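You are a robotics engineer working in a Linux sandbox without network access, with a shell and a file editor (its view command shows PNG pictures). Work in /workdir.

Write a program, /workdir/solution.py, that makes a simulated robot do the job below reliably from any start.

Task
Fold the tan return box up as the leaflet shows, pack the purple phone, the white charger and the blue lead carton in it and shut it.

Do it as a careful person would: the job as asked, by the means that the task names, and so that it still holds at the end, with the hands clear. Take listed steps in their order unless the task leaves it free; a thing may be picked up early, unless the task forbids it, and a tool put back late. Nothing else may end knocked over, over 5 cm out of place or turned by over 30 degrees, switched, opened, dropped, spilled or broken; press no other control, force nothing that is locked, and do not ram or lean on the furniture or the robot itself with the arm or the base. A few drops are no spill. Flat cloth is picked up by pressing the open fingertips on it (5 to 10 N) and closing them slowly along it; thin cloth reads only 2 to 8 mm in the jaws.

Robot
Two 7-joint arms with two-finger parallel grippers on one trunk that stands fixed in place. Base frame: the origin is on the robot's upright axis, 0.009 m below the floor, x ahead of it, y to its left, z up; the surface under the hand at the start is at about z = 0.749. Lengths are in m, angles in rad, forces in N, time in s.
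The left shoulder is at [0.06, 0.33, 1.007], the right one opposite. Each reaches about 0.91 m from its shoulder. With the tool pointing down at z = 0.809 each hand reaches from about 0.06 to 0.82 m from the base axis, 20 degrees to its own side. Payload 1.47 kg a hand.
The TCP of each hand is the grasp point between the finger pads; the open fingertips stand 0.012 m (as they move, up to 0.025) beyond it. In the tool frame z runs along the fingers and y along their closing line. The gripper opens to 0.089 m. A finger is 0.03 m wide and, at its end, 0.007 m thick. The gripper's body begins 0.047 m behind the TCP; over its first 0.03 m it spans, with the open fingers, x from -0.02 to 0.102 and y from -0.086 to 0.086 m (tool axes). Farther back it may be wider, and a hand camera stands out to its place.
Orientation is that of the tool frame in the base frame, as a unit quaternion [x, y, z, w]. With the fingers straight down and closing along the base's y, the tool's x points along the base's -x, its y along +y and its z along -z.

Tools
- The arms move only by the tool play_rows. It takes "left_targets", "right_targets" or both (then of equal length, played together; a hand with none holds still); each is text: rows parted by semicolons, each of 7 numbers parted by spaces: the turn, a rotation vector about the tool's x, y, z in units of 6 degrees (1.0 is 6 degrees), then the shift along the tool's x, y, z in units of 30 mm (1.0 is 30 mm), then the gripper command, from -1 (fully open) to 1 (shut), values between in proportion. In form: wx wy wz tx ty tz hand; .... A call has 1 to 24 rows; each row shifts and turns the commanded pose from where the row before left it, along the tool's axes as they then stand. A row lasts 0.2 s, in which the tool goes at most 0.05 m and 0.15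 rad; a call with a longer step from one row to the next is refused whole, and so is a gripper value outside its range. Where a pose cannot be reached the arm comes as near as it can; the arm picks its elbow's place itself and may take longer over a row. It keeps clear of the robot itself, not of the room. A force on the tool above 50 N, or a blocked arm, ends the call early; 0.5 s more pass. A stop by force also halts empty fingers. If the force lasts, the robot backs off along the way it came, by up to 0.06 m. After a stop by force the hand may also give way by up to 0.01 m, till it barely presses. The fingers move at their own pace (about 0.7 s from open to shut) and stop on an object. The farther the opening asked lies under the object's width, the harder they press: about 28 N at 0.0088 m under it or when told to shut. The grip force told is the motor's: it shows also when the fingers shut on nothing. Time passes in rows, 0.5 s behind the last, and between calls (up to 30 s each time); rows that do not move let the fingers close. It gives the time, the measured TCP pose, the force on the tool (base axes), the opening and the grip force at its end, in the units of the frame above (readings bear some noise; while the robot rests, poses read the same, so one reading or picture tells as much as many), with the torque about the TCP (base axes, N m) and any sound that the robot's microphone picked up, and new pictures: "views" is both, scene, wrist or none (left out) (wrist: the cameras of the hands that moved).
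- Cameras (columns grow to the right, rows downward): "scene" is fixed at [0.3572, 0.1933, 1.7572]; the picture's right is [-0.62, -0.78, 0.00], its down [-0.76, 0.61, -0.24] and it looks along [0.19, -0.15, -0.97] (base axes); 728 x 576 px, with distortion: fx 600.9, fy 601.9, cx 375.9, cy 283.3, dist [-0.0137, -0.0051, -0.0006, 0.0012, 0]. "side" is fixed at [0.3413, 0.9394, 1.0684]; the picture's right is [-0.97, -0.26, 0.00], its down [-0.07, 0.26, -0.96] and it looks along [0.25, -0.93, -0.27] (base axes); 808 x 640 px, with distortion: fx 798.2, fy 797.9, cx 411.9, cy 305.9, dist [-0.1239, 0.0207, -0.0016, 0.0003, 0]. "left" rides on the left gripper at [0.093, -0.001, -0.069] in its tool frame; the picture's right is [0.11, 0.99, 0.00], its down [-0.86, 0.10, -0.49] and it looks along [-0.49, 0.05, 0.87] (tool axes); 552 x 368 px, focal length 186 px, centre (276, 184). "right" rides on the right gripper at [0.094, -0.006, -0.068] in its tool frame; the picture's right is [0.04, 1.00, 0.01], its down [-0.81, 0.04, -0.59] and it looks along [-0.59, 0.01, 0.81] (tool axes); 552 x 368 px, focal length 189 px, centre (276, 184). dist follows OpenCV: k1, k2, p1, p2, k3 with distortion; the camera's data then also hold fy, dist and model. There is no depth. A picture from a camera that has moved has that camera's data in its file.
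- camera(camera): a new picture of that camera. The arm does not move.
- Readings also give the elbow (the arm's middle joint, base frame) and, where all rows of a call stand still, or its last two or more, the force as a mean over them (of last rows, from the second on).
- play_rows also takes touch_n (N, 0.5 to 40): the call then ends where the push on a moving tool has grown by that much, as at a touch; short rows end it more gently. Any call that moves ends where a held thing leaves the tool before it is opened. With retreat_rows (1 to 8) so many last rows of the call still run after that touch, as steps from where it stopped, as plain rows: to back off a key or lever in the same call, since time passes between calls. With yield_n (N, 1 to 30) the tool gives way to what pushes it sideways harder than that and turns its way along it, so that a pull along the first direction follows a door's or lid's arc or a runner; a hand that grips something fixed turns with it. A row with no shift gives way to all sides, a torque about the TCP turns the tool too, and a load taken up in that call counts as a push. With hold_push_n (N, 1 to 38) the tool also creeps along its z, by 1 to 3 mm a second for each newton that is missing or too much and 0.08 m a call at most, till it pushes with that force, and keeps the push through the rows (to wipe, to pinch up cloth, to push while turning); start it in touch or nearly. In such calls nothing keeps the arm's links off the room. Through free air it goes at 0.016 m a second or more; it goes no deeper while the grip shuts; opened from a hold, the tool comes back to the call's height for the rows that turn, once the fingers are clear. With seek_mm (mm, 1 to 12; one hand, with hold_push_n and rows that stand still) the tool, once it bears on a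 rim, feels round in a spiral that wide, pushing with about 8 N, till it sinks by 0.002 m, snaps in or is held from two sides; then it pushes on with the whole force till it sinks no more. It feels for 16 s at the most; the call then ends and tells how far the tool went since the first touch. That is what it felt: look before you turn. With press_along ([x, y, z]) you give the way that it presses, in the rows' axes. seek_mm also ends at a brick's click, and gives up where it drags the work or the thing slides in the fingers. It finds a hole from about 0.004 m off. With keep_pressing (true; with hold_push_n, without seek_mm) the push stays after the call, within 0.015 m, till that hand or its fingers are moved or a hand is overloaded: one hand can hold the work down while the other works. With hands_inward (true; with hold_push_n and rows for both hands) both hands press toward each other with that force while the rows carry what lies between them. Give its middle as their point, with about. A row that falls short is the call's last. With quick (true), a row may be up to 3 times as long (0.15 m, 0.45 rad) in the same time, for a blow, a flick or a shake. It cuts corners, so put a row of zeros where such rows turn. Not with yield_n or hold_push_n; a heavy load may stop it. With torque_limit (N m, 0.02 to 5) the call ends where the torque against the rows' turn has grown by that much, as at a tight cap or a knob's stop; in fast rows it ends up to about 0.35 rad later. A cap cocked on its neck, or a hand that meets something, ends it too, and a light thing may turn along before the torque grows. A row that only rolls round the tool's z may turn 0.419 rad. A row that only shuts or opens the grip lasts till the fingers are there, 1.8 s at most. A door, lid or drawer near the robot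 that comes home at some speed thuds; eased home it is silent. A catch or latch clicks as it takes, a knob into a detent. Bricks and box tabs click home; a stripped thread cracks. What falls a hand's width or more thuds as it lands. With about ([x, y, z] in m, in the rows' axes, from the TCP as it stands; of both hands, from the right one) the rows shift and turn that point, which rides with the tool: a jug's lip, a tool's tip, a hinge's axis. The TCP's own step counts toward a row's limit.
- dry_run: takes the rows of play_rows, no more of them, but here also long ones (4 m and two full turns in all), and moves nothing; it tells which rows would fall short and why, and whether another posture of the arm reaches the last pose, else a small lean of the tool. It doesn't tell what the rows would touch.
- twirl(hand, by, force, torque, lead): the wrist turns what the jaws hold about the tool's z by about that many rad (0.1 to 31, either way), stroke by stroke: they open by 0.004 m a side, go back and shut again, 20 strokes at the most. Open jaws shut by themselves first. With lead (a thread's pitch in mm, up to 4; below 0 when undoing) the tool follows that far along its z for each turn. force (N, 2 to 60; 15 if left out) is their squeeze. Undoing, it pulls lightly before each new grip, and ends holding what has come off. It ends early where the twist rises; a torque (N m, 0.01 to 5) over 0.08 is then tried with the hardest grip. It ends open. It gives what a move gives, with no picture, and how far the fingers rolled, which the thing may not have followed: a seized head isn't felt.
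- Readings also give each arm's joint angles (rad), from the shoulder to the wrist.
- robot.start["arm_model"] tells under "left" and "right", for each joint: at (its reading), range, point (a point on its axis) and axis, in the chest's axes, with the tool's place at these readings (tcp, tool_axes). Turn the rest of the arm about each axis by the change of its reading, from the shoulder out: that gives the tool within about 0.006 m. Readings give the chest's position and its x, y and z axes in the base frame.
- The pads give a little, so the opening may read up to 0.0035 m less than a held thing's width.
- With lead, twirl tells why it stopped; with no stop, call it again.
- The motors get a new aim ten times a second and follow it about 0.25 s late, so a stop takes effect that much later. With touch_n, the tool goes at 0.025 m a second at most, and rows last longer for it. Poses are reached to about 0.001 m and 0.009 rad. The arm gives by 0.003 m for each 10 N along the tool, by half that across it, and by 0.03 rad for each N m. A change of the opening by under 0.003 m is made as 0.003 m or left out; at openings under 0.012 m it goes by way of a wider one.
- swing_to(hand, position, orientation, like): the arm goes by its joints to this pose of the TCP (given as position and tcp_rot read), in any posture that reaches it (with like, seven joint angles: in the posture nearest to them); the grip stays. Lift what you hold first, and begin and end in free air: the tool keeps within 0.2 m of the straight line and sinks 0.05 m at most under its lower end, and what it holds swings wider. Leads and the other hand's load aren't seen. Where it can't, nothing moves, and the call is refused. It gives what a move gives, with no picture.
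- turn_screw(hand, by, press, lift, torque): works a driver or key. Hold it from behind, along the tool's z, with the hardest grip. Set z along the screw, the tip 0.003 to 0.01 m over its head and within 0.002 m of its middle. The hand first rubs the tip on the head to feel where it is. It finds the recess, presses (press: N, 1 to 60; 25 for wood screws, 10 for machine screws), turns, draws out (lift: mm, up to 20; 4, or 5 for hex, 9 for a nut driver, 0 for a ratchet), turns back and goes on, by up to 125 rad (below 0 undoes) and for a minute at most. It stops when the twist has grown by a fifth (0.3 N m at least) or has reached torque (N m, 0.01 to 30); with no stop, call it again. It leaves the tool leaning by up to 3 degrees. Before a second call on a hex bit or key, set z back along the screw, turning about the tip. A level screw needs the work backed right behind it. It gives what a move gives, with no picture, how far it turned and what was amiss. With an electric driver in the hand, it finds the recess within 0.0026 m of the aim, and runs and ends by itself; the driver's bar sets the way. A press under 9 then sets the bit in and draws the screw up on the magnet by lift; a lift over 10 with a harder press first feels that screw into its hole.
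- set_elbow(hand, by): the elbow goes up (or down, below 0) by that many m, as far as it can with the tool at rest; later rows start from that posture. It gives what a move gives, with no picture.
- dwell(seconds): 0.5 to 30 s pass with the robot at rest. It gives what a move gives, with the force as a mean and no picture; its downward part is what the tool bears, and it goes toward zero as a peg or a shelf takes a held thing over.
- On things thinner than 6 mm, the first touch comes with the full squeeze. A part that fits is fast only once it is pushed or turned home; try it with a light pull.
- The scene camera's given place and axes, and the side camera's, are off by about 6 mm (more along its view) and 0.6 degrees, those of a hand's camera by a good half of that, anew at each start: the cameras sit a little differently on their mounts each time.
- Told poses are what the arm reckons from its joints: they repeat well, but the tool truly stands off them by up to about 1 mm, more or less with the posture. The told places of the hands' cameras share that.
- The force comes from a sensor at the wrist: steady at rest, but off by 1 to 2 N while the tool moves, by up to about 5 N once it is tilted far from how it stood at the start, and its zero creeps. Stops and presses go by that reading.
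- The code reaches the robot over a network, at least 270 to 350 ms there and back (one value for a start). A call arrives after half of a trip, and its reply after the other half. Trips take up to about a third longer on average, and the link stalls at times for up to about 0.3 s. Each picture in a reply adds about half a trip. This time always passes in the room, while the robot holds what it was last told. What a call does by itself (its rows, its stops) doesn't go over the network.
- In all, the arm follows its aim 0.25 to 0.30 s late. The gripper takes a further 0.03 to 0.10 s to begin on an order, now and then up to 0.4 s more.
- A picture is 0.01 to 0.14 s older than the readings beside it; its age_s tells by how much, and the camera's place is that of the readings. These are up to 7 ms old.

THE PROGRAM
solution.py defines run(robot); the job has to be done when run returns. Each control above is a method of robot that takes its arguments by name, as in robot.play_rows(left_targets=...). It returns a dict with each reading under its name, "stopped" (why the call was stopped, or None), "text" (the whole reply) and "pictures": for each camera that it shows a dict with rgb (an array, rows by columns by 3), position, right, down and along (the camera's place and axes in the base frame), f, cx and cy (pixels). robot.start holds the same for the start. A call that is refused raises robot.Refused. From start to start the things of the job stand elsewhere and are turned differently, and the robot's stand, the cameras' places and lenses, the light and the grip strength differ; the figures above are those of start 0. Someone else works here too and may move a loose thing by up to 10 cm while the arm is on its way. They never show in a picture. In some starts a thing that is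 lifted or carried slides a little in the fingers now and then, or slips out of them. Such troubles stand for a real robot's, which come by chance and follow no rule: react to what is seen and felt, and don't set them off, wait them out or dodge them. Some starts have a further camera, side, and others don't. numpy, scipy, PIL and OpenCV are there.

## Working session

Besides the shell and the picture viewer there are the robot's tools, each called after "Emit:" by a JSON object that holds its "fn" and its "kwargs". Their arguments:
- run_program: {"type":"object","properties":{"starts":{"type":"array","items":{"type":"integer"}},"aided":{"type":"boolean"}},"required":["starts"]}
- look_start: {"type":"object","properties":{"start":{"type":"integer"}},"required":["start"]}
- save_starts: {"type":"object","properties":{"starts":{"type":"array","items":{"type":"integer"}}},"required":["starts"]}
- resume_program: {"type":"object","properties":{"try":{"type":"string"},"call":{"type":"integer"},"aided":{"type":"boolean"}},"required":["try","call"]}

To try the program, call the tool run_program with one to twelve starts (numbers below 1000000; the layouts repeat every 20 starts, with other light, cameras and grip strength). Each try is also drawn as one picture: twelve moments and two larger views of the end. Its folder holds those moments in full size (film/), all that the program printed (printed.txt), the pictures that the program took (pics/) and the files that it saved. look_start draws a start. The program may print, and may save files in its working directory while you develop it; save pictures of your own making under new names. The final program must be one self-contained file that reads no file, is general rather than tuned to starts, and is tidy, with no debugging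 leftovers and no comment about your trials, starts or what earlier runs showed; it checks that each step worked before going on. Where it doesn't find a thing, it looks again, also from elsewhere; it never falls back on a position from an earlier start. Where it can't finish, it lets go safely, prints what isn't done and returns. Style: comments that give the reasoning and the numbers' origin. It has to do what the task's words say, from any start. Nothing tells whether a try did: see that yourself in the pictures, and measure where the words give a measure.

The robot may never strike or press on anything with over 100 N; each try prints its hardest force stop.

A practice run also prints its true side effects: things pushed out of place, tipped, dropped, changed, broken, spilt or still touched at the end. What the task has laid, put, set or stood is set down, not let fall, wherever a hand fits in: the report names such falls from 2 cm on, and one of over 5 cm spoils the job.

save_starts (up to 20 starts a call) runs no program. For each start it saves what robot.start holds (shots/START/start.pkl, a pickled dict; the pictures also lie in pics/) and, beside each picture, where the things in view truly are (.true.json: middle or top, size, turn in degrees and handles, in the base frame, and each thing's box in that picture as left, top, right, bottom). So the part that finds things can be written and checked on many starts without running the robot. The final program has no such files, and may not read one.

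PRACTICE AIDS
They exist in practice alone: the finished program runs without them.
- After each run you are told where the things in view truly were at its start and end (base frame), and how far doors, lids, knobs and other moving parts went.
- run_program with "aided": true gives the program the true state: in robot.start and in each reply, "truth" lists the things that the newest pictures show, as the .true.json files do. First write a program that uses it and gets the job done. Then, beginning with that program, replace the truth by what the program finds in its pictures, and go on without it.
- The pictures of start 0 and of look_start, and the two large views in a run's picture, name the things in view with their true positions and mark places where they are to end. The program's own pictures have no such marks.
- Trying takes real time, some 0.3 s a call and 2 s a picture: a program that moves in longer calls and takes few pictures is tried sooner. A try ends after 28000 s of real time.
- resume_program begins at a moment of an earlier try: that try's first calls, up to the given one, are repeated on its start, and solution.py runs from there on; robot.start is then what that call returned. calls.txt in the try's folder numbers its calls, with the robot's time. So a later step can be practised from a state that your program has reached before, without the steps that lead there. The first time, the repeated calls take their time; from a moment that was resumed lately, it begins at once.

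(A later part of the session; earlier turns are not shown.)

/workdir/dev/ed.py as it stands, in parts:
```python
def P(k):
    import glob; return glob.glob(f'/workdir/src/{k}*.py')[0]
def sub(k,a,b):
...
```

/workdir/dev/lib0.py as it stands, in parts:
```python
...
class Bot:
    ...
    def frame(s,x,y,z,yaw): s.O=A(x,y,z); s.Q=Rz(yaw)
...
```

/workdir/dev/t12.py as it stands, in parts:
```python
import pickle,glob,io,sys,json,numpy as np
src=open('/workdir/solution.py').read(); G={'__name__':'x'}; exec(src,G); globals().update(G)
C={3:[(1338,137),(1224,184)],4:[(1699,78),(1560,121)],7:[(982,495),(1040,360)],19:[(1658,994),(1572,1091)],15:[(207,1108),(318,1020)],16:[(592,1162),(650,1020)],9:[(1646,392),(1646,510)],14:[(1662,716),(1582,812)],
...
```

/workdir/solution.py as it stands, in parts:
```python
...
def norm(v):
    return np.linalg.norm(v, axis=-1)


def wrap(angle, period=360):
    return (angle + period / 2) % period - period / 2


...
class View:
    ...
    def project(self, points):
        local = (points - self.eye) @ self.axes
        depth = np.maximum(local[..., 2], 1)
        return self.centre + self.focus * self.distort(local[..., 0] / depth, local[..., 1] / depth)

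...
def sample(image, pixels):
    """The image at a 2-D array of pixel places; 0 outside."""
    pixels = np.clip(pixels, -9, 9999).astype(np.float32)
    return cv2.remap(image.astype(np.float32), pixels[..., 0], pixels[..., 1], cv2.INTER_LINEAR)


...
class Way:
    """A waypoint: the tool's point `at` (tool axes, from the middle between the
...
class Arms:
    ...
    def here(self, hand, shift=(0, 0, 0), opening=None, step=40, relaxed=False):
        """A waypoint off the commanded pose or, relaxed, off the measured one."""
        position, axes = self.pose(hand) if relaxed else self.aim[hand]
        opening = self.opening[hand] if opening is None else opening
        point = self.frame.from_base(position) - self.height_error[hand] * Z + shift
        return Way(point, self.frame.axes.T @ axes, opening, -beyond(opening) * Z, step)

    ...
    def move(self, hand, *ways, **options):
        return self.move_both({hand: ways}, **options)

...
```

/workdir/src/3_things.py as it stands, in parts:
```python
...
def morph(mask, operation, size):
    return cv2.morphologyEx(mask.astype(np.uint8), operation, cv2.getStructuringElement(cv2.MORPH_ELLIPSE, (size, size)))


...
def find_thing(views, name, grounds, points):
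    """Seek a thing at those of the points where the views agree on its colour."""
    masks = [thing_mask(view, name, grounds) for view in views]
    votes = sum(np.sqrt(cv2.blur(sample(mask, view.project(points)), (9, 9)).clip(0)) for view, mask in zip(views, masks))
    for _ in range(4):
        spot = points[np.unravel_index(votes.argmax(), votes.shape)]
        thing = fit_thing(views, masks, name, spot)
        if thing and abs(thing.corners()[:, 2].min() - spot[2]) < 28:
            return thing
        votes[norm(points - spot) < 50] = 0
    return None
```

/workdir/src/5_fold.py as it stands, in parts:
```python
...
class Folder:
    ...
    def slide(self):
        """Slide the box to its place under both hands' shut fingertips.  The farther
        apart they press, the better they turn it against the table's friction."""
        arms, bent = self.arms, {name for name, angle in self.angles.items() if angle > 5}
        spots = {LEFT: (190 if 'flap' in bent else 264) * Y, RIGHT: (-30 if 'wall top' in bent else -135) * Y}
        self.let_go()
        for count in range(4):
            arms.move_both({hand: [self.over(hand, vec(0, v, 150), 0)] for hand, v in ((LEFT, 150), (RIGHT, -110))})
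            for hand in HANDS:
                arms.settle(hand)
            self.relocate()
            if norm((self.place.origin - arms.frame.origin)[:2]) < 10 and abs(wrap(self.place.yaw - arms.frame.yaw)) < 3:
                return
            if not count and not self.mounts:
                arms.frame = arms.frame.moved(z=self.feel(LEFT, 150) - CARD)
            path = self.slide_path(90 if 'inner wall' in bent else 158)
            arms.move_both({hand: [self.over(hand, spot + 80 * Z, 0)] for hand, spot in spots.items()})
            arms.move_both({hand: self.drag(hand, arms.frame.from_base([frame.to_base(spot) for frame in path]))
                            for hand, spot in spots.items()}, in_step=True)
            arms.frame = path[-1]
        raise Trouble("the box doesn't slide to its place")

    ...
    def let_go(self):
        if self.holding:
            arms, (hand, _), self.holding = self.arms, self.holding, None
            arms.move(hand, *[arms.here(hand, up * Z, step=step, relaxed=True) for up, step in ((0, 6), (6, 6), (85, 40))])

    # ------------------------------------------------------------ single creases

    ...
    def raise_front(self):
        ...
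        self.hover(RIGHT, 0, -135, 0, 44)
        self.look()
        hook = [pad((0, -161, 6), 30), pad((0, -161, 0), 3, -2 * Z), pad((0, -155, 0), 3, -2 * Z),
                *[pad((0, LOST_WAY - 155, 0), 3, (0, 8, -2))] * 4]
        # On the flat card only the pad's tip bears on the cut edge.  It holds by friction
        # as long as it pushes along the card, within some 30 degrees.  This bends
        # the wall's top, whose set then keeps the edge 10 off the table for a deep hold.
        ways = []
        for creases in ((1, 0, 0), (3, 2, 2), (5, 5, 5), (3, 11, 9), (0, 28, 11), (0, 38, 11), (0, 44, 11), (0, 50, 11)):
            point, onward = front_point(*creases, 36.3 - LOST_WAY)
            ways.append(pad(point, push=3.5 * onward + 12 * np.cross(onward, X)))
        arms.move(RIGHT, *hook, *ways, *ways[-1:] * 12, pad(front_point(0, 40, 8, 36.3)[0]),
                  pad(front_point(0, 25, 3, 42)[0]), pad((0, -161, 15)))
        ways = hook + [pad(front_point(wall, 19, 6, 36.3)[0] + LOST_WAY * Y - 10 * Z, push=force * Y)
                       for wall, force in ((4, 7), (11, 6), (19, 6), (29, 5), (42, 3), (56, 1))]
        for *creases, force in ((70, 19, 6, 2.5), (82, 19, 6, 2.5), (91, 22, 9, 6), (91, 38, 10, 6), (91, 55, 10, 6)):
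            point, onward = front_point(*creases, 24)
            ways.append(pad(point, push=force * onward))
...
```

```bash
cd /workdir && cat src/6_pack.py; awk 'length>120{print FILENAME": "FNR": "length}' src/[1-6]_*.py; which pyflakes flake8 pycodestyle pylint
```

```text
# ---------------------------------------------------------------- packing and shutting

# Heights of a carried thing's underside.  It goes low, so that a slip is a short fall,
# and higher only across the 41 mm walls, in case it has slid in the fingers.
CARRY_HEIGHT, CROSSING_HEIGHT = 46, 60

# Where and how the fingertips take a thing, its width between them and their gap before they
# close; the hand's axes once it lies along the box, and the fingertips' place from its underside.
Grasp = namedtuple('Grasp', 'thing point axes width gap packing shift')


def spot_for(thing):
    """The phone lies along the front wall, the charger and the carton side by side along the back
    wall, with room for the fingers.  What stands on edge is set down before its spot."""
    length, width, _ = thing.scale * vec(*SIZES[thing.name])
    spot = {'phone': vec(0, width / 2 - 52, 0), 'charger': vec(46, 52 - width / 2, 0),
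            'carton': vec(length / 2 - 74, 61 - width / 2, 0)}[thing.name]
    return spot - (thing.up != 2) * (thing.height + thing.width) / 2 * Y


class Packer(Folder):
    """Packs the folded box, shuts it, and sees the whole job through."""

    def __init__(self, robot):
        super().__init__(robot)
        self.last_seen, self.picks = {}, dict.fromkeys(SIZES, 0)
        self.bumps = []
        self.carried = None

    def grounds(self):
        floor = rectangle(188, 146)
        return [self.board, self.arms.frame.to_base(np.r_[floor, floor + 40 * Z])]

    def fixtures(self):
        """The table, the board and the box."""
        frame = self.arms.frame
        return [Prism(rectangle(3000, 3000)[:, :2], 50, np.eye(3), frame.origin - 50 * Z),
                Prism(self.board[:, :2], BOARD_HEIGHT, np.eye(3), frame.origin * Z),
                *box_prisms(frame, self.angles).values()]

    def grounded(self, thing):
        """Pictures tell heights only to some mm, so what nearly lies flat on the ground is put there."""
        drop = min(prism.depth(thing.middle + 9 * Z, -Z) for prism in self.fixtures()) - 9 - thing.height / 2
        if abs(drop) > 6 or thing.axes[2, 2] < cos(5):
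            return thing
        return Thing(thing.name, thing.up, thing.middle - drop * Z, turn(azimuth(thing.axes[:, 0]) * Z), thing.scale)

    def find(self, name):
        """Look for a thing where it was last, over the board, on the way to the box and
        in the box.  Gives the thing and the others that are seen with it."""
        frame = self.arms.frame
        self.board[:, 2] = frame.origin[2] + BOARD_HEIGHT
        spots = list(np.linspace(self.board.mean(0), frame.origin, 3))
        if name in self.last_seen:
            spots.insert(0, self.last_seen[name])
        centred = False
        while spots:
            spot, views = spots.pop(0), []
            for camera in (80, -10, -100):
                self.hover(RIGHT, *frame.from_base(spot)[:2], camera, OPEN, 125)
                views.append(self.view(RIGHT))
            x, y, _ = self.edge.from_base(spot)
            points = self.edge.to_base(plane(np.arange(max(x - 200, 0), x + 200, 4), np.arange(y - 220, y + 220, 4)))
            points[..., 2] = frame.origin[2] + 18
            things = {key: thing for key in SIZES if (thing := find_thing(views, key, self.grounds(), points))}
            self.last_seen = {key: thing.middle for key, thing in things.items()} | self.last_seen
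            if name in things:
                self.last_seen[name] = things[name].middle
                if centred or norm((things[name].middle - spot)[:2]) < 65:
                    return self.grounded(things.pop(name)), things.values()
                centred = True
                spots.insert(0, things[name].middle)
        raise Trouble(f"the {name} wasn't found")

    def plan_grasp(self, thing, others):
        """Of the grasps that the hand can reach and that fit between the things round
        about, the one that is squarest, most central and deepest."""
        arms, frame = self.arms, self.arms.frame
        obstacles = self.fixtures() + [other.prism() for other in others] + self.bumps
        self.bumps = []
        lying, spot = frame.axes.T @ thing.axes, spot_for(thing)
        top = frame.from_base(thing.middle) + thing.height / 2 * lying[:, 2]
        wanted = np.clip(thing.height - 5, 12, 15)
        # Far off, the wrist has to lean.  A pitch keeps the pads flat on the thing, so it costs less than a roll.
        options = vec(*itertools.product((0, 90), (0, 180), range(-16, 17, 4), (0, 4, 8, 14, 22, 32), (1, -1),
                                         (0, .15, -.15, .3, -.3), (0, 12)))
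        costs, best = abs(options) @ (.4, 0, 2.5, 1, 0, 80, 1), (np.inf, None)
        for k in np.argsort(costs):
            if costs[k] > best[0]:
                break
            quarter, flip, roll, pitch, pitch_sign, off_centre, tighter = options[k]
            length, width = thing.size[:2][::-1 if quarter else 1]
            square, pitched, gap = lying @ tool(quarter + flip), turn(pitch_sign * pitch * Y), width + 20 - tighter
            axes = square @ turn(roll * X) @ pitched
            camera, lean = arms.split(RIGHT, axes)
            if gap > 86 or abs(camera - 5) > 130 or norm(lean) > 40:
                continue
            entry = top + off_centre * length * square[:, 0]
            eyes = frame.to_base(entry + (underside(width, gap) - 80 * Z) @ axes.T)
            free = min(prism.depth(eyes, frame.axes @ axes[:, 2]).min() for prism in obstacles) - 80
            slant = width / 2 * sin(abs(roll))
            depth = min(wanted + slant, free + 1)
            cost = costs[k] + .02 * abs(camera) + 4 * (wanted + slant - depth)
            if depth - slant > 4 and cost < best[0]:
                packing = tool(-quarter) @ pitched
                shift = thing.height * Z + off_centre * length * heading(-quarter) + depth * packing[:, 2]
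                ways = Way(entry + depth * axes[:, 2], axes, width), Way(spot + shift, packing, width)
                if all(arms.slack(RIGHT, way) > 10 for way in ways):
                    best = cost, Grasp(thing, ways[0].point, axes, width, gap, packing, shift)
        if not best[1]:
            raise Trouble(f"the fingers can't get at the {thing.name}")
        return best[1]

    def holds(self, width):
        return abs(self.arms.gap(RIGHT) - width) < max(4, .15 * width) and self.arms.grip_force(RIGHT) > 3

    def pick(self, grasp):
        arms, thing = self.arms, grasp.thing

        def astride(back, step=30, gap=grasp.gap):
            return Way(grasp.point - back * grasp.axes[:, 2], grasp.axes, grasp.width, step=step, squeeze=grasp.width - gap)

        arms.move(RIGHT, astride(75, gap=OPEN))
        arms.settle(RIGHT)
        view = self.view(RIGHT)
        extents = patch_extents(view, thing_mask(view, thing.name, self.grounds()), thing)
        if extents is None or np.median(abs(thing.misfit(view, extents))) > 5:
            raise Trouble(f"the {thing.name} isn't where it was")
        arms.move(RIGHT, *[astride(60)] * 3)
        if arms.move(RIGHT, astride(0, 5), touch_n=5) and norm(arms.tip(RIGHT) - grasp.point) > 7:
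            tips = [arms.frame.to_base(arms.tip(RIGHT, side * (grasp.gap + PAD) / 2 * Y)) for side in (1, -1)]
            self.bumps = [Prism(rectangle(24, 24)[:, :2], 50, np.eye(3), tip - 50 * Z) for tip in tips]
            raise Trouble(f'a finger met something beside the {thing.name}')
        # The carton is soft and gets about 10 N; the others get the full grip.
        arms.set_grip(RIGHT, grasp.width - 2 if thing.name == 'carton' else max(grasp.width - 11, 0))
        for _ in range(2):
            if arms.grip_force(RIGHT) < 6:
                arms.set_grip(RIGHT, arms.opening[RIGHT] - 3.1)
        if not self.holds(grasp.width):
            raise Trouble(f'the fingers missed the {thing.name}')
        short = (grasp.point - arms.tip(RIGHT)) @ grasp.axes[:, 2]
        self.carried = grasp._replace(width=arms.gap(RIGHT), shift=grasp.shift - short * grasp.packing[:, 2])
        lift = max(CARRY_HEIGHT - arms.frame.from_base(thing.corners())[:, 2].min(), 10)
        arms.move(RIGHT, arms.here(RIGHT, lift * (Z - grasp.axes[:, 2] * (1, 1, 0)), step=15), carrying=True)

    def carrying(self, point, step):
        """The waypoint that has the middle of the carried thing's underside at a point."""
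        grasp = self.carried
        return Way(point + grasp.shift, grasp.packing, grasp.width, step=step,
                   squeeze=grasp.width - self.arms.opening[RIGHT])

    def check_hold(self):
        if not self.holds(self.carried.width):
            raise Trouble(f'the {self.carried.thing.name} slipped out')

    def lower(self, spot):
        """Carry the thing over a spot, lower it till it bears, and give the height of its underside."""
        arms = self.arms
        arms.move(RIGHT, self.carrying(spot + CROSSING_HEIGHT * Z, 30), self.carrying(spot + CARRY_HEIGHT * Z, 15),
                  carrying=True)
        self.look()
        self.check_hold()
        arms.move(RIGHT, *[self.carrying(spot + z * Z, step) for z, step in ((CARRY_HEIGHT, 5), (8, 5), (-4, 2))],
                  touch_n=3.5, carrying=True)
        self.check_hold()
        return arms.tip(RIGHT)[2] - self.carried.shift[2]

    def lay_over(self, thing, spot):
        """Lay a thing that stands on edge flat: the front finger tips it, and its upper
        edge rides down on the pad of the other."""
        foot = spot + (0, thing.width / 2, CARD)

        def pad(angle, depth, play):
            gap = thing.width + play
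            return Way(foot + thing.height * vec(0, cos(angle), sin(angle)) - depth * Z,
                       tool(0, min(90 - angle, 6), 90), gap, (0, -gap / 2, 0), 5)

        self.arms.move(RIGHT, *[pad(*stage) for stage in ((90, 14, 8), (80, 13, 10), (68, 12, 12), (55, 11, 14),
                                                          (42, 10, 16), (30, 8, 18), (20, 7, 20), (12, 5, 22))])
        self.arms.move(RIGHT, self.arms.here(RIGHT, 9 * Y, step=3))

    def put(self):
        arms, grasp = self.arms, self.carried
        spot = spot_for(grasp.thing)
        start = (arms.tip(RIGHT) - grasp.shift) * (1, 1, 0)
        if norm(start) > 200:
            arms.move(RIGHT, self.carrying(start * 190 / norm(start) + CARRY_HEIGHT * Z, 30), carrying=True)
        arms.move(RIGHT, arms.here(RIGHT, (CROSSING_HEIGHT + grasp.shift[2] - arms.tip(RIGHT)[2]) * Z), carrying=True)
        self.check_hold()
        if self.lower(spot) > 20 and self.lower(spot := spot * .8) > 20:
            raise Trouble(f"the {grasp.thing.name} doesn't go down into the box")
        self.carried, self.last_seen[grasp.thing.name] = None, arms.frame.origin
        arms.set_grip(RIGHT, grasp.width + 7)
        if grasp.thing.up != 2:
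            self.lay_over(grasp.thing, spot)
        arms.move(RIGHT, arms.here(RIGHT, 50 * Z, step=15))

    def lies_well(self, thing):
        """Flat, under the lid's height, and clear of where the wings and the flap go in.
        A thing that isn't at its own spot is moved there, unless that has failed twice."""
        corners = self.arms.frame.from_base(thing.corners())
        at_spot = (abs(corners - spot_for(thing)) - thing.size / 2)[:, :2].max() < 18
        front = -70 if thing.height < 11 else -63       # the flap ends 10 over the bottom
        return (((corners > (-89, front, -9)) & (corners < (89, 75, 38))).all()
                and (at_spot or self.picks[thing.name] > 2))

    def pack(self, name):
        self.let_go()
        self.arms.move(LEFT, Way((0, 330, 200), tool(0), OPEN))
        for _ in range(4):
            if not self.carried:
                thing, others = self.find(name)
                if norm(thing.middle - self.arms.frame.origin) < 170:
                    self.look()
                if self.lies_well(thing):
                    return
                self.picks[name] += 1
                self.pick(self.plan_grasp(thing, others))
            self.put()
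        raise Trouble(f"the {name} doesn't lie well in the box")

    def shut(self):
        """The left hand brings the lid over and backs the box; the right hand tucks the flap in."""
        arms, gap = self.arms, 80

        def push_lid(wall, slope, out, lean, up_finger=0, off=(0, 0, 0), step=15):
            return Way(lid_point(wall, slope, out) + off, tool(0, lean, 90), gap, (0, gap / 2 + PAD, -up_finger), step)

        def straddle(slope, back=0, force=0, gap=gap, step=5):
            """One fingertip on the lid, the other halfway up behind the back wall."""
            behind = vec(0, 75.5 + back, 20)
            point = min((lid_point(90, slope, out) for out in np.arange(40, 100, .2)),
                        key=lambda p: abs(norm(p - behind) - gap))
            return Way(point, tool(0, np.degrees(np.arcsin((point[2] - 20) / gap)), 90), gap, (0, gap / 2, 0), step,
                       -force * Z)

        def poke(v, z, force=0, lean=3, step=5):
            return Way((0, v, z), tool(-90, lean, -90), 0, (-HALF_FINGER, 0, 0), step, force * Y)

        self.hold(RIGHT, -71, lean=30, z=41, camera=-90, force=18)
        arms.move(LEFT, Way((0, 330, 190), tool(0), gap), push_lid(25, 25, 138, 20, 7, (0, 20, 110), 40),
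                  push_lid(25, 25, 138, 35, 7, (0, 20, 0), 30), push_lid(25, 25, 138, 35, 7))
        arms.move(LEFT, push_lid(40, 40, 138, 35, 7), push_lid(55, 55, 138, 35, 7), push_lid(70, 74, 125, 35),
                  push_lid(88, 98, 115, 35))
        arms.move(LEFT, push_lid(90, 115, 100, 30), push_lid(90, 130, 88, 25), push_lid(90, 142, 81, 22))
        self.holding = None
        arms.move(RIGHT, *[arms.here(RIGHT, up * Z, step=6, relaxed=True) for up in (0, 10)],
                  poke(-110, 58, lean=30, step=30))
        arms.move(LEFT, push_lid(90, 152, 76, 28), straddle(162, back=3))
        # The free box creeps forward under the lid's push; set it back against the finger behind it.
        arms.move(RIGHT, poke(-95, 30, lean=25, step=20), poke(-72.5, 30, 3, 25))
        arms.frame = arms.frame.moved(v=3)
        arms.move(RIGHT, poke(-100, 32, lean=25, step=20), poke(-100, 60, step=20), poke(-85, 60), poke(-76.4, 50.6, 4))
        arms.move(RIGHT, poke(-67.5, 45.8, 4), poke(-62, 44.4, 4))
        for slope, v in ((168, -62.5), (172, -64), (175, -65)):
            arms.move_both({LEFT: [straddle(slope, force=8, step=2)], RIGHT: [poke(v, 43, 3)]})
        arms.move(RIGHT, poke(-75, 44), poke(-100, 50, step=15), poke(-100, 70, step=20), poke(-45, 70, step=30))
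        arms.move(RIGHT, poke(-45, 50), poke(-45, 41, step=2), poke(-45, 39, step=2))
        arms.move(LEFT, straddle(170, back=8, gap=88))
        arms.move(LEFT, arms.here(LEFT, (0, 20, 80)), self.aside(LEFT))
        arms.wait(5)
        arms.move(RIGHT, poke(-45, 80))
        arms.wait(5)
        # Left to itself, the lid has to stay level with the front wall's top, which is 41 high.
        touched = arms.move(RIGHT, poke(-45, 36, step=3), touch_n=2.5)
        height = arms.tip(RIGHT, -HALF_FINGER * X)[2]
        arms.move(RIGHT, poke(-45, 60), poke(-130, 120, step=30))
        self.angles.update({'back wall': 88, 'lid': 92, 'flap': 90})
        self.look()
        if not touched or height > 46 or self.angles['back wall'] + self.angles['lid'] < 165:
            raise Trouble("the lid doesn't stay shut")

    # ------------------------------------------------------------ the whole job

    def withdraw(self):
        """Let go of the card and lift both hands clear; a carried thing stays in the hand."""
        arms, self.holding = self.arms, None
        if self.carried and not self.holds(self.carried.width):
            self.last_seen[self.carried.thing.name], self.carried = arms.pose(RIGHT)[0], None
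        hands = [LEFT] if self.carried else HANDS
        arms.move_both({hand: [arms.here(hand, opening=arms.gap(hand) + 10 * (1 < arms.gap(hand) < 75),
                                         step=6, relaxed=True)] * 3 for hand in hands})
        arms.move_both({hand: [arms.here(hand, max(130 - arms.tip(hand)[2], 0) * (Z - .15 * X), step=20)]
                        for hand in hands})
        if self.carried:
            above = (arms.tip(RIGHT) - self.carried.shift) * (1, 1, 0)
            arms.move(RIGHT, *[self.carrying(point + CROSSING_HEIGHT * Z, 20) for point in (above, -130 * Y)],
                      carrying=True)
        if self.place:
            for hand in hands:
                # Rows can't undo an elbow that has gone past straight, which is at 0.18 rad.
                if arms.reading[hand + '_joint angles'][3] < .25:
                    arms.swing(hand, self.aside(hand))
            arms.move_both({hand: [self.aside(hand)] for hand in hands})

    def give_up(self):
        """Set a carried thing down where it is, and get the hands clear."""
        arms, grasp, self.carried = self.arms, self.carried, None
        with suppress(Trouble):
            if grasp:
                height = arms.tip(RIGHT)[2] - grasp.shift[2]
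                arms.move(RIGHT, arms.here(RIGHT, -height * Z, step=4), touch_n=3.5)
        with suppress(Trouble):
            self.withdraw()

    def recover(self):
        """Get the hands clear, find the box again, and bring it back if it has left its place."""
        arms = self.arms
        self.withdraw()
        if self.place:
            self.relocate()
            if norm(arms.frame.to_base(rectangle(188, 400)) - self.place.to_base(rectangle(188, 400))).max() > 40:
                if self.angles.get('back wall', 0) < 5:
                    self.slide()

    def attempt(self, words, step):
        for attempt in range(5):
            try:
                if attempt:
                    self.recover()
                step()
                return True
            except Trouble as trouble:
                print(f'Trying to {words}: {trouble}.')
        return False

    def work(self):
        steps = {'find the box': self.survey, 'slide the box within reach': self.slide,
                 'measure the table and the cameras': self.calibrate,
                 **{f'fold the {side} side up': partial(self.fold_side, side) for side in SIDES},
                 **{f'fold the {end} ears in': partial(self.fold_ears, end) for end in ('back', 'front')},
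                 'right the sides': self.right_sides, 'fold and lock the front': self.fold_front,
                 'bring the box nearer': self.bring_nearer, 'raise the back wall': self.raise_back,
                 **{f"fold the lid's {side} wing": partial(self.fold_wing, side) for side in SIDES},
                 "fold the lid's flap": self.fold_flap,
                 **{f'pack the {name}': partial(self.pack, name) for name in SIZES}, 'shut the box': self.shut}
        for index, (words, step) in enumerate(steps.items()):
            if not self.attempt(words, step):
                self.give_up()
                print('Not done:', '; '.join(list(steps)[index:]) + '.')
                return
        print('The box is folded, packed and shut.')


def run(robot):
    Packer(robot).work()
src/3_things.py: 41: 121
src/3_things.py: 113: 122
src/5_fold.py: 205: 121
src/5_fold.py: 286: 123
src/5_fold.py: 451: 121
src/6_pack.py: 121: 124which: no pyflakes in (/usr/local/sbin:/usr/local/bin:/usr/sbin:/usr/bin:/sbin:/bin)
which: no flake8 in (/usr/local/sbin:/usr/local/bin:/usr/sbin:/usr/bin:/sbin:/bin)
which: no pycodestyle in (/usr/local/sbin:/usr/local/bin:/usr/sbin:/usr/bin:/sbin:/bin)
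which: no pylint in (/usr/local/sbin:/usr/local/bin:/usr/sbin:/usr/bin:/sbin:/bin)
```

```bash
cd /workdir && cp -r src dev/src_run080 && cat dev/ed.py && python3 - <<'EOF'
import re
def sub(f,a,b):
    p='/workdir/src/'+f; s=open(p).read(); assert s.count(a)==1,(f,a,s.count(a)); open(p,'w').write(s.replace(a,b))
sub('3_things.py',"""    return cv2.morphologyEx(mask.astype(np.uint8), operation, cv2.getStructuringElement(cv2.MORPH_ELLIPSE, (size, size)))
""","""    disc = cv2.getStructuringElement(cv2.MORPH_ELLIPSE, (size, size))
    return cv2.morphologyEx(mask.astype(np.uint8), operation, disc)
""")
sub('3_things.py',"""    votes = sum(np.sqrt(cv2.blur(sample(mask, view.project(points)), (9, 9)).clip(0)) for view, mask in zip(views, masks))
""","""    votes = sum(np.sqrt(cv2.blur(sample(mask, view.project(points)), (9, 9)).clip(0))
                for view, mask in zip(views, masks))
""")
sub('5_fold.py',"""            if norm((self.place.origin - arms.frame.origin)[:2]) < 10 and abs(wrap(self.place.yaw - arms.frame.yaw)) < 3:
""","""            off = norm((self.place.origin - arms.frame.origin)[:2])
            if off < 10 and abs(wrap(self.place.yaw - arms.frame.yaw)) < 3:
""")
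sub('5_fold.py',"""            arms.move(hand, *[arms.here(hand, up * Z, step=step, relaxed=True) for up, step in ((0, 6), (6, 6), (85, 40))])
""","""            arms.move(hand, *[arms.here(hand, up * Z, step=step, relaxed=True)
                              for up, step in ((0, 6), (6, 6), (85, 40))])
""")
sub('5_fold.py',"""        for creases in ((1, 0, 0), (3, 2, 2), (5, 5, 5), (3, 11, 9), (0, 28, 11), (0, 38, 11), (0, 44, 11), (0, 50, 11)):
""","""        for creases in ((1, 0, 0), (3, 2, 2), (5, 5, 5), (3, 11, 9), *[(0, top, 11) for top in (28, 38, 44, 50)]):
""")
sub('6_pack.py',"""            return Way(grasp.point - back * grasp.axes[:, 2], grasp.axes, grasp.width, step=step, squeeze=grasp.width - gap)
""","""            return Way(grasp.point - back * grasp.axes[:, 2], grasp.axes, grasp.width, step=step,
                       squeeze=grasp.width - gap)
""")
EOF
./mk final && awk 'length>120' solution.py | wc -l && python3 - <<'EOF'
import ast,collections,re
s=open('/workdir/solution.py').read()
t=ast.parse(s)
loads=collections.Counter(); stores=set()
for n in ast.walk(t):
    if isinstance(n,ast.Name):
        (loads.update([n.id]) if isinstance(n.ctx,ast.Load) else stores.add(n.id))
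    elif isinstance(n,ast.Attribute):
        (loads.update([n.attr]) if isinstance(n.ctx,ast.Load) else stores.add(n.attr))
    elif isinstance(n,(ast.FunctionDef,ast.ClassDef)): stores.add(n.name)
    elif isinstance(n,ast.alias): stores.add(n.asname or n.name)
print('unused',[x for x in stores if not loads[x]])
for f in ast.walk(t):
    if isinstance(f,ast.FunctionDef):
        names={n.id for n in ast.walk(f) if isinstance(n,ast.Name) and isinstance(n.ctx,ast.Load)}
        st={n.id for n in ast.walk(f) if isinstance(n,ast.Name) and isinstance(n.ctx,ast.Store)}|{a.arg for a in f.args.args}
        u=st-names-{'_','self'}
        if u: print(f.name,u)
print(repr(s[-80:]))
EOF
grep -n -i -E 'start [0-9]|trial|run [0-9]|debug|truth|open\(' solution.py; grep -a found runs/080_start29/trace.txt | tail -8
```

```text
def P(k):
    import glob; return glob.glob(f'/workdir/src/{k}*.py')[0]
def sub(k,a,b):
    p=P(k); s=open(p).read(); assert s.count(a)==1,(p,a,s.count(a)); open(p,'w').write(s.replace(a,b))
def between(k,a,b,new):
    p=P(k); s=open(p).read(); i=s.index(a); j=s.index(b,i) if b else len(s); open(p,'w').write(s[:i]+new+s[j:])
0
unused ['run', '_']
"he box is folded, packed and shut.')\n\n\ndef run(robot):\n    Packer(robot).work()\n"
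   found phone [ 155.9 -225.9   34.2] yaw 30 tilt 0 [120.4   8.3  56.3] err[ 0.   0.5 -0.6] [8, 57, 122]
   found phone [ -0.9 -36.8   7. ] yaw -0 tilt 0 [121.7  56.9   8.3] err[ 0.9 -0.   0.2] [8, 57, 122]
   found charger [ 183.5 -283.4   17.4] yaw 19 tilt 0 [45.4 37.7 22.7] err[-0.3 -1.3  0.6] [22, 37, 46]
   found charger [47.9 33.1 14.6] yaw 178 tilt 0 [47.  39.  23.5] err[ 0.2 -1.   0.8] [22, 37, 46]
   found carton [ 235.8 -342.4   14.8] yaw 34 tilt 0 [79.7 45.2 17.5] err[-0.2 -1.4  0. ] [18, 46, 82]
   found carton [-33.5  40.5  11.6] yaw -0 tilt 0 [80.4 45.6 17.7] err[ 0.6 -0.5 -0.1] [18, 46, 82]
```

Emit:
{"fn": "run_program", "kwargs": {"starts": [140,141,142,143,144,145,146,147,148,149]}}

```text
start 140: the program ran to its end; ended at 872 s after 406 calls; force stops 0; side effects: none; picture: runs/081_start140/film.png
truly, at the start (base frame, m): tan return box middle [0.558, 0.165, 0.751], turned 2.0 degrees; purple phone middle [0.631, -0.121, 0.784], turned 4.0 degrees; tan return box inside top [0.558, 0.166, 0.752], turned 2.0 degrees; white charger middle [0.559, -0.155, 0.766], turned 148.0 degrees; blue lead carton middle [0.484, -0.155, 0.765], turned 112.0 degrees; red job board middle [0.564, -0.139, 0.762], turned -74.0 degrees; tan return box left side middle [0.445, 0.161, 0.751], turned to 0.0 degrees (shut 90.0, open 0.0); tan return box left back ear middle [0.443, 0.254, 0.751], turned to 0.0 degrees (shut 90.0, open 0.0); tan return box left front ear middle [0.448, 0.067, 0.751], turned to 0.0 degrees (shut 90.0, open 0.0); tan return box left lid wing middle [0.449, 0.345, 0.751], turned to 0.0 degrees (shut 90.0, open 0.0); tan return box back wall middle [0.555, 0.258, 0.751], turned to -0.0 degrees (shut 90.0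, open 0.0); tan return box inner wall middle [0.562, 0.027, 0.751], turned to 0.0 degrees (shut 90.0, open 0.0); tan return box lid middle [0.553, 0.346, 0.751], turned to 0.0 degrees (shut 90.0, open 0.0); tan return box front wall middle [0.561, 0.071, 0.751], turned to -0.0 degrees (shut 90.0, open 0.0); tan return box wall top middle [0.561, 0.049, 0.751], turned to 0.0 degrees (shut 90.0, open 0.0); tan return box right back ear middle [0.668, 0.26, 0.751], turned to 0.0 degrees (shut 90.0, open 0.0)
truly, at the end (base frame, m): tan return box middle [0.483, 0.091, 0.751], turned 7.0 degrees; purple phone middle [0.488, 0.057, 0.756], turned 98.0 degrees; tan return box inside top [0.483, 0.092, 0.752], turned 7.0 degrees; white charger middle [0.524, 0.128, 0.763], turned -173.0 degrees; blue lead carton middle [0.443, 0.125, 0.762], turned -172.0 degrees; tan return box wall top middle [0.493, 0.02, 0.789], turned to 87.4 degrees (shut 90.0, open 0.0); tan return box front wall middle [0.493, 0.017, 0.77], turned to 89.2 degrees (shut 90.0, open 0.0); tan return box lid flap middle [0.491, 0.028, 0.776], turned to 86.3 degrees (shut 90.0, open 0.0); tan return box inner wall middle [0.492, 0.024, 0.77], turned to 91.6 degrees (shut 90.0, open 0.0); tan return box right front ear middle [0.563, 0.03, 0.77], turned to 89.4 degrees (shut 90.0, open 0.0); tan return box left front ear middle [0.422, 0.011, 0.77], turned to 89.4 degrees (shut 90.0, open 0.0); red job board middle [0.564, -0.139, 0.762], turned -74.0 degrees; tan return box lid middle [0.482, 0.098, 0.79], turned to 92.7 degrees (shut 90.0, open 0.0); tan return box left lid wing middle [0.395, 0.084, 0.775], turned to 95.1 degrees (shut 90.0, open 0.0); tan return box right lid wing middle [0.571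, 0.107, 0.775], turned to 92.3 degrees (shut 90.0, open 0.0); tan return box right side middle [0.577, 0.103, 0.77], turned to 88.8 degrees (shut 90.0, open 0.0)
truly, parts that move: tan return box left side turns from 90 (shut) to 0 (open) degrees: 0 at the start, 0 to 158.8 on the way, 88.8 at the end; tan return box left back ear turns from 90 (shut) to 0 (open) degrees: 0 at the start, -72.6 to 144.6 on the way, 89.2 at the end; tan return box left front ear turns from 90 (shut) to 0 (open) degrees: 0 at the start, -72.7 to 150.9 on the way, 89.4 at the end; tan return box left lid wing turns from 90 (shut) to 0 (open) degrees: 0 at the start, 0 to 164 on the way, 95.1 at the end; tan return box back wall turns from 90 (shut) to 0 (open) degrees: -0 at the start, -0.1 to 90.7 on the way, 86.6 at the end; tan return box inner wall turns from 90 (shut) to 0 (open) degrees: 0 at the start, 0 to 107.6 on the way, 91.6 at the end; tan return box lid turns from 90 (shut) to 0 (open) degrees: 0 at the start, -1.6 to 92.7 on the way, 92.7 at the end; tan return box front wall turns from 90 (shut) to 0 (open) degrees: -0 at the start, -0 to 90.7 on the way, 89.2 at the end
The box is folded, packed and shut.

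start 141: the program ran to its end; ended at 887 s after 400 calls; force stops 0; side effects: none; picture: runs/081_start141/film.png
truly, at the start (base frame, m): tan return box middle [0.641, 0.061, 0.735], turned -9.0 degrees; purple phone middle [0.543, -0.257, 0.77], turned 43.0 degrees; tan return box inside top [0.641, 0.063, 0.737], turned -9.0 degrees; white charger middle [0.62, -0.275, 0.75], turned 24.0 degrees; blue lead carton middle [0.672, -0.358, 0.749], turned 3.0 degrees; tan return box left side middle [0.529, 0.08, 0.735], turned to 0.0 degrees (shut 90.0, open 0.0); tan return box left back ear middle [0.544, 0.171, 0.735], turned to 0.0 degrees (shut 90.0, open 0.0); tan return box left front ear middle [0.514, -0.013, 0.735], turned to 0.0 degrees (shut 90.0, open 0.0); red job board middle [0.61, -0.296, 0.747], turned 62.0 degrees; tan return box left lid wing middle [0.568, 0.26, 0.735], turned to 0.0 degrees (shut 90.0, open 0.0); tan return box back wall middle [0.656, 0.154, 0.735], turned to -0.0 degrees (shut 90.0, open 0.0); tan return box front wall middle [0.625, -0.031, 0.735], turned to -0.0 degrees (shut 90.0, open 0.0); tan return box wall top middle [0.622, -0.053, 0.735], turned to -0.0 degrees (shut 90.0, open 0.0); tan return box inner wall middle [0.618, -0.074, 0.735], turned to 0.0 degrees (shut 90.0, open 0.0); tan return box lid middle [0.67, 0.24, 0.735], turned to 0.0 degrees (shut 90.0, open 0.0); tan return box right side middle [0.752, 0.043, 0.735], turned to 0.0 degrees (shut 90.0, open 0.0)
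truly, at the end (base frame, m): tan return box middle [0.539, 0.023, 0.735], turned -7.0 degrees; purple phone middle [0.534, -0.011, 0.741], turned 83.0 degrees; tan return box inside top [0.539, 0.025, 0.737], turned -7.0 degrees; white charger middle [0.589, 0.052, 0.747], turned -7.0 degrees; blue lead carton middle [0.509, 0.066, 0.746], turned -7.0 degrees; tan return box wall top middle [0.53, -0.048, 0.773], turned to 88.3 degrees (shut 90.0, open 0.0); tan return box front wall middle [0.53, -0.051, 0.754], turned to 89.2 degrees (shut 90.0, open 0.0); tan return box lid flap middle [0.531, -0.039, 0.761], turned to 86.4 degrees (shut 90.0, open 0.0); tan return box inner wall middle [0.531, -0.044, 0.755], turned to 90.6 degrees (shut 90.0, open 0.0); tan return box left front ear middle [0.46, -0.039, 0.755], turned to 89.5 degrees (shut 90.0, open 0.0); tan return box right front ear middle [0.6, -0.056, 0.755], turned to 89.5 degrees (shut 90.0, open 0.0); tan return box lid middle [0.54, 0.03, 0.774], turned to 92.5 degrees (shut 90.0, open 0.0); tan return box left lid wing middle [0.452, 0.038, 0.76], turned to 94.2 degrees (shut 90.0, open 0.0); tan return box right lid wing middle [0.627, 0.016, 0.76], turned to 96.0 degrees (shut 90.0, open 0.0); tan return box left side middle [0.445, 0.035, 0.754], turned to 89.1 degrees (shut 90.0, open 0.0); tan return box right side middle [0.633, 0.011, 0.754], turned to 88.9 degrees (shut 90.0, open 0.0)
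truly, parts that move: tan return box left side turns from 90 (shut) to 0 (open) degrees: 0 at the start, 0 to 159.1 on the way, 89.1 at the end; tan return box left back ear turns from 90 (shut) to 0 (open) degrees: 0 at the start, -73.7 to 149.4 on the way, 89.2 at the end; tan return box left front ear turns from 90 (shut) to 0 (open) degrees: 0 at the start, -73.7 to 149.4 on the way, 89.5 at the end; tan return box left lid wing turns from 90 (shut) to 0 (open) degrees: 0 at the start, -0.3 to 162.2 on the way, 94.2 at the end; tan return box back wall turns from 90 (shut) to 0 (open) degrees: -0 at the start, -0.1 to 90.7 on the way, 86.5 at the end; tan return box front wall turns from 90 (shut) to 0 (open) degrees: -0 at the start, -0 to 90.8 on the way, 89.2 at the end; tan return box wall top turns from 90 (shut) to 0 (open) degrees: -0 at the start, -0 to 98.1 on the way, 88.3 at the end; tan return box inner wall turns from 90 (shut) to 0 (open) degrees: 0 at the start, 0 to 108.1 on the way, 90.6 at the end
The box is folded, packed and shut.

start 142: the program ran to its end; ended at 866 s after 409 calls; force stops 0; side effects: none; picture: runs/081_start142/film.png
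truly, at the start (base frame, m): tan return box middle [0.55, -0.043, 0.736], turned -33.0 degrees; purple phone middle [0.373, -0.238, 0.772], turned -38.0 degrees; tan return box inside top [0.551, -0.042, 0.737], turned -33.0 degrees; white charger middle [0.419, -0.286, 0.752], turned -161.0 degrees; blue lead carton middle [0.504, -0.332, 0.75], turned -46.0 degrees; red job board middle [0.446, -0.293, 0.749], turned 53.0 degrees; tan return box left side middle [0.455, 0.018, 0.736], turned to 0.0 degrees (shut 90.0, open 0.0); tan return box left front ear middle [0.404, -0.061, 0.736], turned to 0.0 degrees (shut 90.0, open 0.0); tan return box left back ear middle [0.506, 0.096, 0.736], turned to 0.0 degrees (shut 90.0, open 0.0); tan return box front wall middle [0.499, -0.122, 0.736], turned to -0.0 degrees (shut 90.0, open 0.0); tan return box wall top middle [0.487, -0.14, 0.736], turned to 0.0 degrees (shut 90.0, open 0.0); tan return box back wall middle [0.601, 0.035, 0.736], turned to -0.0 degrees (shut 90.0, open 0.0); tan return box inner wall middle [0.475, -0.159, 0.736], turned to 0.0 degrees (shut 90.0, open 0.0); tan return box left lid wing middle [0.564, 0.167, 0.736], turned to 0.0 degrees (shut 90.0, open 0.0); tan return box right side middle [0.645, -0.105, 0.736], turned to 0.0 degrees (shut 90.0, open 0.0); tan return box lid middle [0.649, 0.109, 0.736], turned to 0.0 degrees (shut 90.0, open 0.0)
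truly, at the end (base frame, m): tan return box middle [0.452, 0.018, 0.736], turned -10.0 degrees; purple phone middle [0.446, -0.014, 0.742], turned 80.0 degrees; tan return box inside top [0.452, 0.02, 0.737], turned -10.0 degrees; white charger middle [0.503, 0.042, 0.748], turned 170.0 degrees; blue lead carton middle [0.425, 0.064, 0.747], turned -11.0 degrees; tan return box wall top middle [0.439, -0.052, 0.774], turned to 89.2 degrees (shut 90.0, open 0.0); tan return box front wall middle [0.439, -0.055, 0.755], turned to 89.2 degrees (shut 90.0, open 0.0); tan return box lid flap middle [0.441, -0.044, 0.762], turned to 86.5 degrees (shut 90.0, open 0.0); tan return box inner wall middle [0.44, -0.048, 0.755], turned to 89.7 degrees (shut 90.0, open 0.0); tan return box right front ear middle [0.509, -0.064, 0.755], turned to 89.5 degrees (shut 90.0, open 0.0); tan return box left front ear middle [0.37, -0.039, 0.755], turned to 89.4 degrees (shut 90.0, open 0.0); tan return box lid middle [0.453, 0.025, 0.775], turned to 92.4 degrees (shut 90.0, open 0.0); tan return box right lid wing middle [0.539, 0.007, 0.761], turned to 96.6 degrees (shut 90.0, open 0.0); tan return box left lid wing middle [0.366, 0.038, 0.761], turned to 94.1 degrees (shut 90.0, open 0.0); tan return box right side middle [0.545, 0.001, 0.755], turned to 88.9 degrees (shut 90.0, open 0.0); tan return box left side middle [0.359, 0.035, 0.755], turned to 88.9 degrees (shut 90.0, open 0.0)
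truly, parts that move: tan return box left side turns from 90 (shut) to 0 (open) degrees: 0 at the start, 0 to 159.4 on the way, 88.9 at the end; tan return box left front ear turns from 90 (shut) to 0 (open) degrees: 0 at the start, -74.7 to 147.7 on the way, 89.4 at the end; tan return box left back ear turns from 90 (shut) to 0 (open) degrees: 0 at the start, -74.7 to 141.4 on the way, 89.1 at the end; tan return box front wall turns from 90 (shut) to 0 (open) degrees: -0 at the start, -0 to 90.8 on the way, 89.2 at the end; tan return box wall top turns from 90 (shut) to 0 (open) degrees: 0 at the start, -0.1 to 98.3 on the way, 89.2 at the end; tan return box back wall turns from 90 (shut) to 0 (open) degrees: -0 at the start, -0.1 to 90.7 on the way, 86.5 at the end; tan return box inner wall turns from 90 (shut) to 0 (open) degrees: 0 at the start, 0 to 107.8 on the way, 89.7 at the end; tan return box left lid wing turns from 90 (shut) to 0 (open) degrees: 0 at the start, -0.8 to 162.3 on the way, 94.1 at the end
The box is folded, packed and shut.

start 143: the program ran to its end; ended at 866 s after 400 calls; force stops 0; side effects: none; picture: runs/081_start143/film.png
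truly, at the start (base frame, m): tan return box middle [0.493, 0.035, 0.751], turned -25.0 degrees; purple phone middle [0.482, -0.269, 0.786], turned 141.0 degrees; tan return box inside top [0.494, 0.037, 0.753], turned -25.0 degrees; white charger middle [0.553, -0.271, 0.766], turned 93.0 degrees; blue lead carton middle [0.657, -0.281, 0.764], turned 80.0 degrees; tan return box left side middle [0.39, 0.082, 0.751], turned to 0.0 degrees (shut 90.0, open 0.0); tan return box inner wall middle [0.436, -0.09, 0.751], turned to 0.0 degrees (shut 90.0, open 0.0); tan return box left front ear middle [0.351, -0.003, 0.751], turned to 0.0 degrees (shut 90.0, open 0.0); tan return box wall top middle [0.445, -0.07, 0.751], turned to 0.0 degrees (shut 90.0, open 0.0); tan return box front wall middle [0.454, -0.05, 0.751], turned to -0.0 degrees (shut 90.0, open 0.0); tan return box left back ear middle [0.43, 0.166, 0.751], turned to 0.0 degrees (shut 90.0, open 0.0); tan return box back wall middle [0.532, 0.12, 0.751], turned to -0.0 degrees (shut 90.0, open 0.0); red job board middle [0.579, -0.287, 0.763], turned 75.0 degrees; tan return box right front ear middle [0.556, -0.098, 0.751], turned to 0.0 degrees (shut 90.0, open 0.0); tan return box right side middle [0.596, -0.012, 0.751], turned to 0.0 degrees (shut 90.0, open 0.0); tan return box left lid wing middle [0.476, 0.245, 0.751], turned to 0.0 degrees (shut 90.0, open 0.0)
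truly, at the end (base frame, m): tan return box middle [0.462, 0.022, 0.751], turned -11.0 degrees; purple phone middle [0.456, -0.01, 0.757], turned 78.0 degrees; tan return box inside top [0.462, 0.023, 0.753], turned -11.0 degrees; white charger middle [0.514, 0.048, 0.763], turned 169.0 degrees; blue lead carton middle [0.439, 0.065, 0.761], turned 169.0 degrees; tan return box wall top middle [0.448, -0.048, 0.789], turned to 88.0 degrees (shut 90.0, open 0.0); tan return box front wall middle [0.447, -0.051, 0.77], turned to 89.2 degrees (shut 90.0, open 0.0); tan return box lid flap middle [0.45, -0.04, 0.775], turned to 85.9 degrees (shut 90.0, open 0.0); tan return box inner wall middle [0.449, -0.044, 0.771], turned to 91.0 degrees (shut 90.0, open 0.0); tan return box left front ear middle [0.379, -0.034, 0.77], turned to 89.5 degrees (shut 90.0, open 0.0); tan return box right front ear middle [0.518, -0.062, 0.77], turned to 89.5 degrees (shut 90.0, open 0.0); tan return box lid middle [0.464, 0.029, 0.789], turned to 93.1 degrees (shut 90.0, open 0.0); tan return box left lid wing middle [0.376, 0.044, 0.775], turned to 93.4 degrees (shut 90.0, open 0.0); tan return box right lid wing middle [0.55, 0.009, 0.775], turned to 95.2 degrees (shut 90.0, open 0.0); tan return box left side middle [0.37, 0.04, 0.77], turned to 88.9 degrees (shut 90.0, open 0.0); tan return box right side middle [0.555, 0.003, 0.77], turned to 88.9 degrees (shut 90.0, open 0.0)
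truly, parts that move: tan return box left side turns from 90 (shut) to 0 (open) degrees: 0 at the start, 0 to 158.6 on the way, 88.9 at the end; tan return box inner wall turns from 90 (shut) to 0 (open) degrees: 0 at the start, 0 to 107.9 on the way, 91 at the end; tan return box left front ear turns from 90 (shut) to 0 (open) degrees: 0 at the start, -72.1 to 148.6 on the way, 89.5 at the end; tan return box wall top turns from 90 (shut) to 0 (open) degrees: 0 at the start, 0 to 98.3 on the way, 88 at the end; tan return box front wall turns from 90 (shut) to 0 (open) degrees: -0 at the start, -0 to 90.8 on the way, 89.2 at the end; tan return box left back ear turns from 90 (shut) to 0 (open) degrees: 0 at the start, -72 to 149.4 on the way, 89.2 at the end; tan return box back wall turns from 90 (shut) to 0 (open) degrees: -0 at the start, -0.1 to 90.7 on the way, 86.6 at the end; tan return box right front ear turns from 90 (shut) to 0 (open) degrees: 0 at the start, -74.3 to 149.2 on the way, 89.5 at the end
The box is folded, packed and shut.

start 144: the program ran to its end; ended at 944 s after 407 calls; force stops 0; side effects: none; picture: runs/081_start144/film.png
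truly, at the start (base frame, m): tan return box middle [0.631, 0.17, 0.735], turned 11.0 degrees; purple phone middle [0.646, -0.148, 0.766], turned 151.0 degrees; tan return box inside top [0.631, 0.172, 0.736], turned 11.0 degrees; white charger middle [0.725, -0.114, 0.751], turned 61.0 degrees; blue lead carton middle [0.799, -0.127, 0.748], turned 89.0 degrees; tan return box left side middle [0.52, 0.149, 0.735], turned to 0.0 degrees (shut 90.0, open 0.0); tan return box left back ear middle [0.503, 0.24, 0.735], turned to 0.0 degrees (shut 90.0, open 0.0); tan return box left front ear middle [0.537, 0.056, 0.735], turned to 0.0 degrees (shut 90.0, open 0.0); tan return box left lid wing middle [0.495, 0.331, 0.735], turned to 0.0 degrees (shut 90.0, open 0.0); tan return box back wall middle [0.614, 0.262, 0.735], turned to -0.0 degrees (shut 90.0, open 0.0); tan return box front wall middle [0.648, 0.078, 0.735], turned to -0.0 degrees (shut 90.0, open 0.0); tan return box lid middle [0.597, 0.348, 0.735], turned to 0.0 degrees (shut 90.0, open 0.0); tan return box wall top middle [0.652, 0.056, 0.735], turned to 0.0 degrees (shut 90.0, open 0.0); tan return box inner wall middle [0.656, 0.035, 0.735], turned to 0.0 degrees (shut 90.0, open 0.0); tan return box lid flap middle [0.582, 0.43, 0.735], turned to 0.0 degrees (shut 90.0, open 0.0); tan return box right side middle [0.742, 0.191, 0.735], turned to 0.0 degrees (shut 90.0, open 0.0)
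truly, at the end (base frame, m): tan return box middle [0.605, 0.081, 0.735], turned 9.0 degrees; purple phone middle [0.61, 0.044, 0.74], turned 99.0 degrees; tan return box inside top [0.605, 0.083, 0.736], turned 9.0 degrees; white charger middle [0.644, 0.121, 0.748], turned 9.0 degrees; blue lead carton middle [0.567, 0.114, 0.745], turned 10.0 degrees; tan return box wall top middle [0.616, 0.011, 0.773], turned to 90.1 degrees (shut 90.0, open 0.0); tan return box front wall middle [0.617, 0.008, 0.754], turned to 89.2 degrees (shut 90.0, open 0.0); tan return box lid flap middle [0.615, 0.019, 0.759], turned to 86.1 degrees (shut 90.0, open 0.0); tan return box inner wall middle [0.616, 0.015, 0.754], turned to 88.8 degrees (shut 90.0, open 0.0); tan return box left front ear middle [0.546, 0.0, 0.754], turned to 89.5 degrees (shut 90.0, open 0.0); tan return box right front ear middle [0.686, 0.022, 0.754], turned to 89.5 degrees (shut 90.0, open 0.0); red job board middle [0.719, -0.139, 0.745], turned 109.0 degrees; tan return box lid middle [0.604, 0.088, 0.773], turned to 92.8 degrees (shut 90.0, open 0.0); tan return box left lid wing middle [0.518, 0.072, 0.759], turned to 99.3 degrees (shut 90.0, open 0.0); tan return box right lid wing middle [0.692, 0.1, 0.759], turned to 95.2 degrees (shut 90.0, open 0.0); tan return box left side middle [0.512, 0.067, 0.754], turned to 89.1 degrees (shut 90.0, open 0.0)
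truly, parts that move: tan return box left side turns from 90 (shut) to 0 (open) degrees: 0 at the start, 0 to 159.3 on the way, 89.1 at the end; tan return box left back ear turns from 90 (shut) to 0 (open) degrees: 0 at the start, -74.4 to 143.7 on the way, 89.2 at the end; tan return box left front ear turns from 90 (shut) to 0 (open) degrees: 0 at the start, -74.5 to 149.8 on the way, 89.5 at the end; tan return box left lid wing turns from 90 (shut) to 0 (open) degrees: 0 at the start, 0 to 171.3 on the way, 99.3 at the end; tan return box back wall turns from 90 (shut) to 0 (open) degrees: -0 at the start, -0.1 to 90.7 on the way, 86.6 at the end; tan return box front wall turns from 90 (shut) to 0 (open) degrees: -0 at the start, -0 to 91.2 on the way, 89.2 at the end; tan return box lid turns from 90 (shut) to 0 (open) degrees: 0 at the start, -0.6 to 92.9 on the way, 92.8 at the end; tan return box wall top turns from 90 (shut) to 0 (open) degrees: 0 at the start, 0 to 98.1 on the way, 90.1 at the end
The box is folded, packed and shut.

start 145: the program ran to its end; ended at 923 s after 422 calls; force stops 0; side effects: none; picture: runs/081_start145/film.png
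truly, at the start (base frame, m): tan return box middle [0.626, 0.168, 0.746], turned -2.0 degrees; purple phone middle [0.624, -0.165, 0.781], turned 27.0 degrees; tan return box inside top [0.626, 0.17, 0.748], turned -2.0 degrees; white charger middle [0.701, -0.116, 0.762], turned -14.0 degrees; blue lead carton middle [0.778, -0.087, 0.76], turned 65.0 degrees; tan return box left side middle [0.513, 0.172, 0.746], turned to 0.0 degrees (shut 90.0, open 0.0); tan return box left front ear middle [0.51, 0.078, 0.746], turned to 0.0 degrees (shut 90.0, open 0.0); tan return box left back ear middle [0.516, 0.265, 0.746], turned to 0.0 degrees (shut 90.0, open 0.0); tan return box front wall middle [0.622, 0.075, 0.746], turned to -0.0 degrees (shut 90.0, open 0.0); tan return box left lid wing middle [0.529, 0.356, 0.746], turned to 0.0 degrees (shut 90.0, open 0.0); tan return box wall top middle [0.622, 0.053, 0.746], turned to -0.0 degrees (shut 90.0, open 0.0); tan return box back wall middle [0.629, 0.262, 0.746], turned to -0.0 degrees (shut 90.0, open 0.0); tan return box inner wall middle [0.621, 0.031, 0.746], turned to 0.0 degrees (shut 90.0, open 0.0); tan return box lid middle [0.632, 0.349, 0.746], turned to 0.0 degrees (shut 90.0, open 0.0); tan return box right side middle [0.739, 0.164, 0.746], turned to 0.0 degrees (shut 90.0, open 0.0); tan return box right front ear middle [0.735, 0.07, 0.746], turned to 0.0 degrees (shut 90.0, open 0.0)
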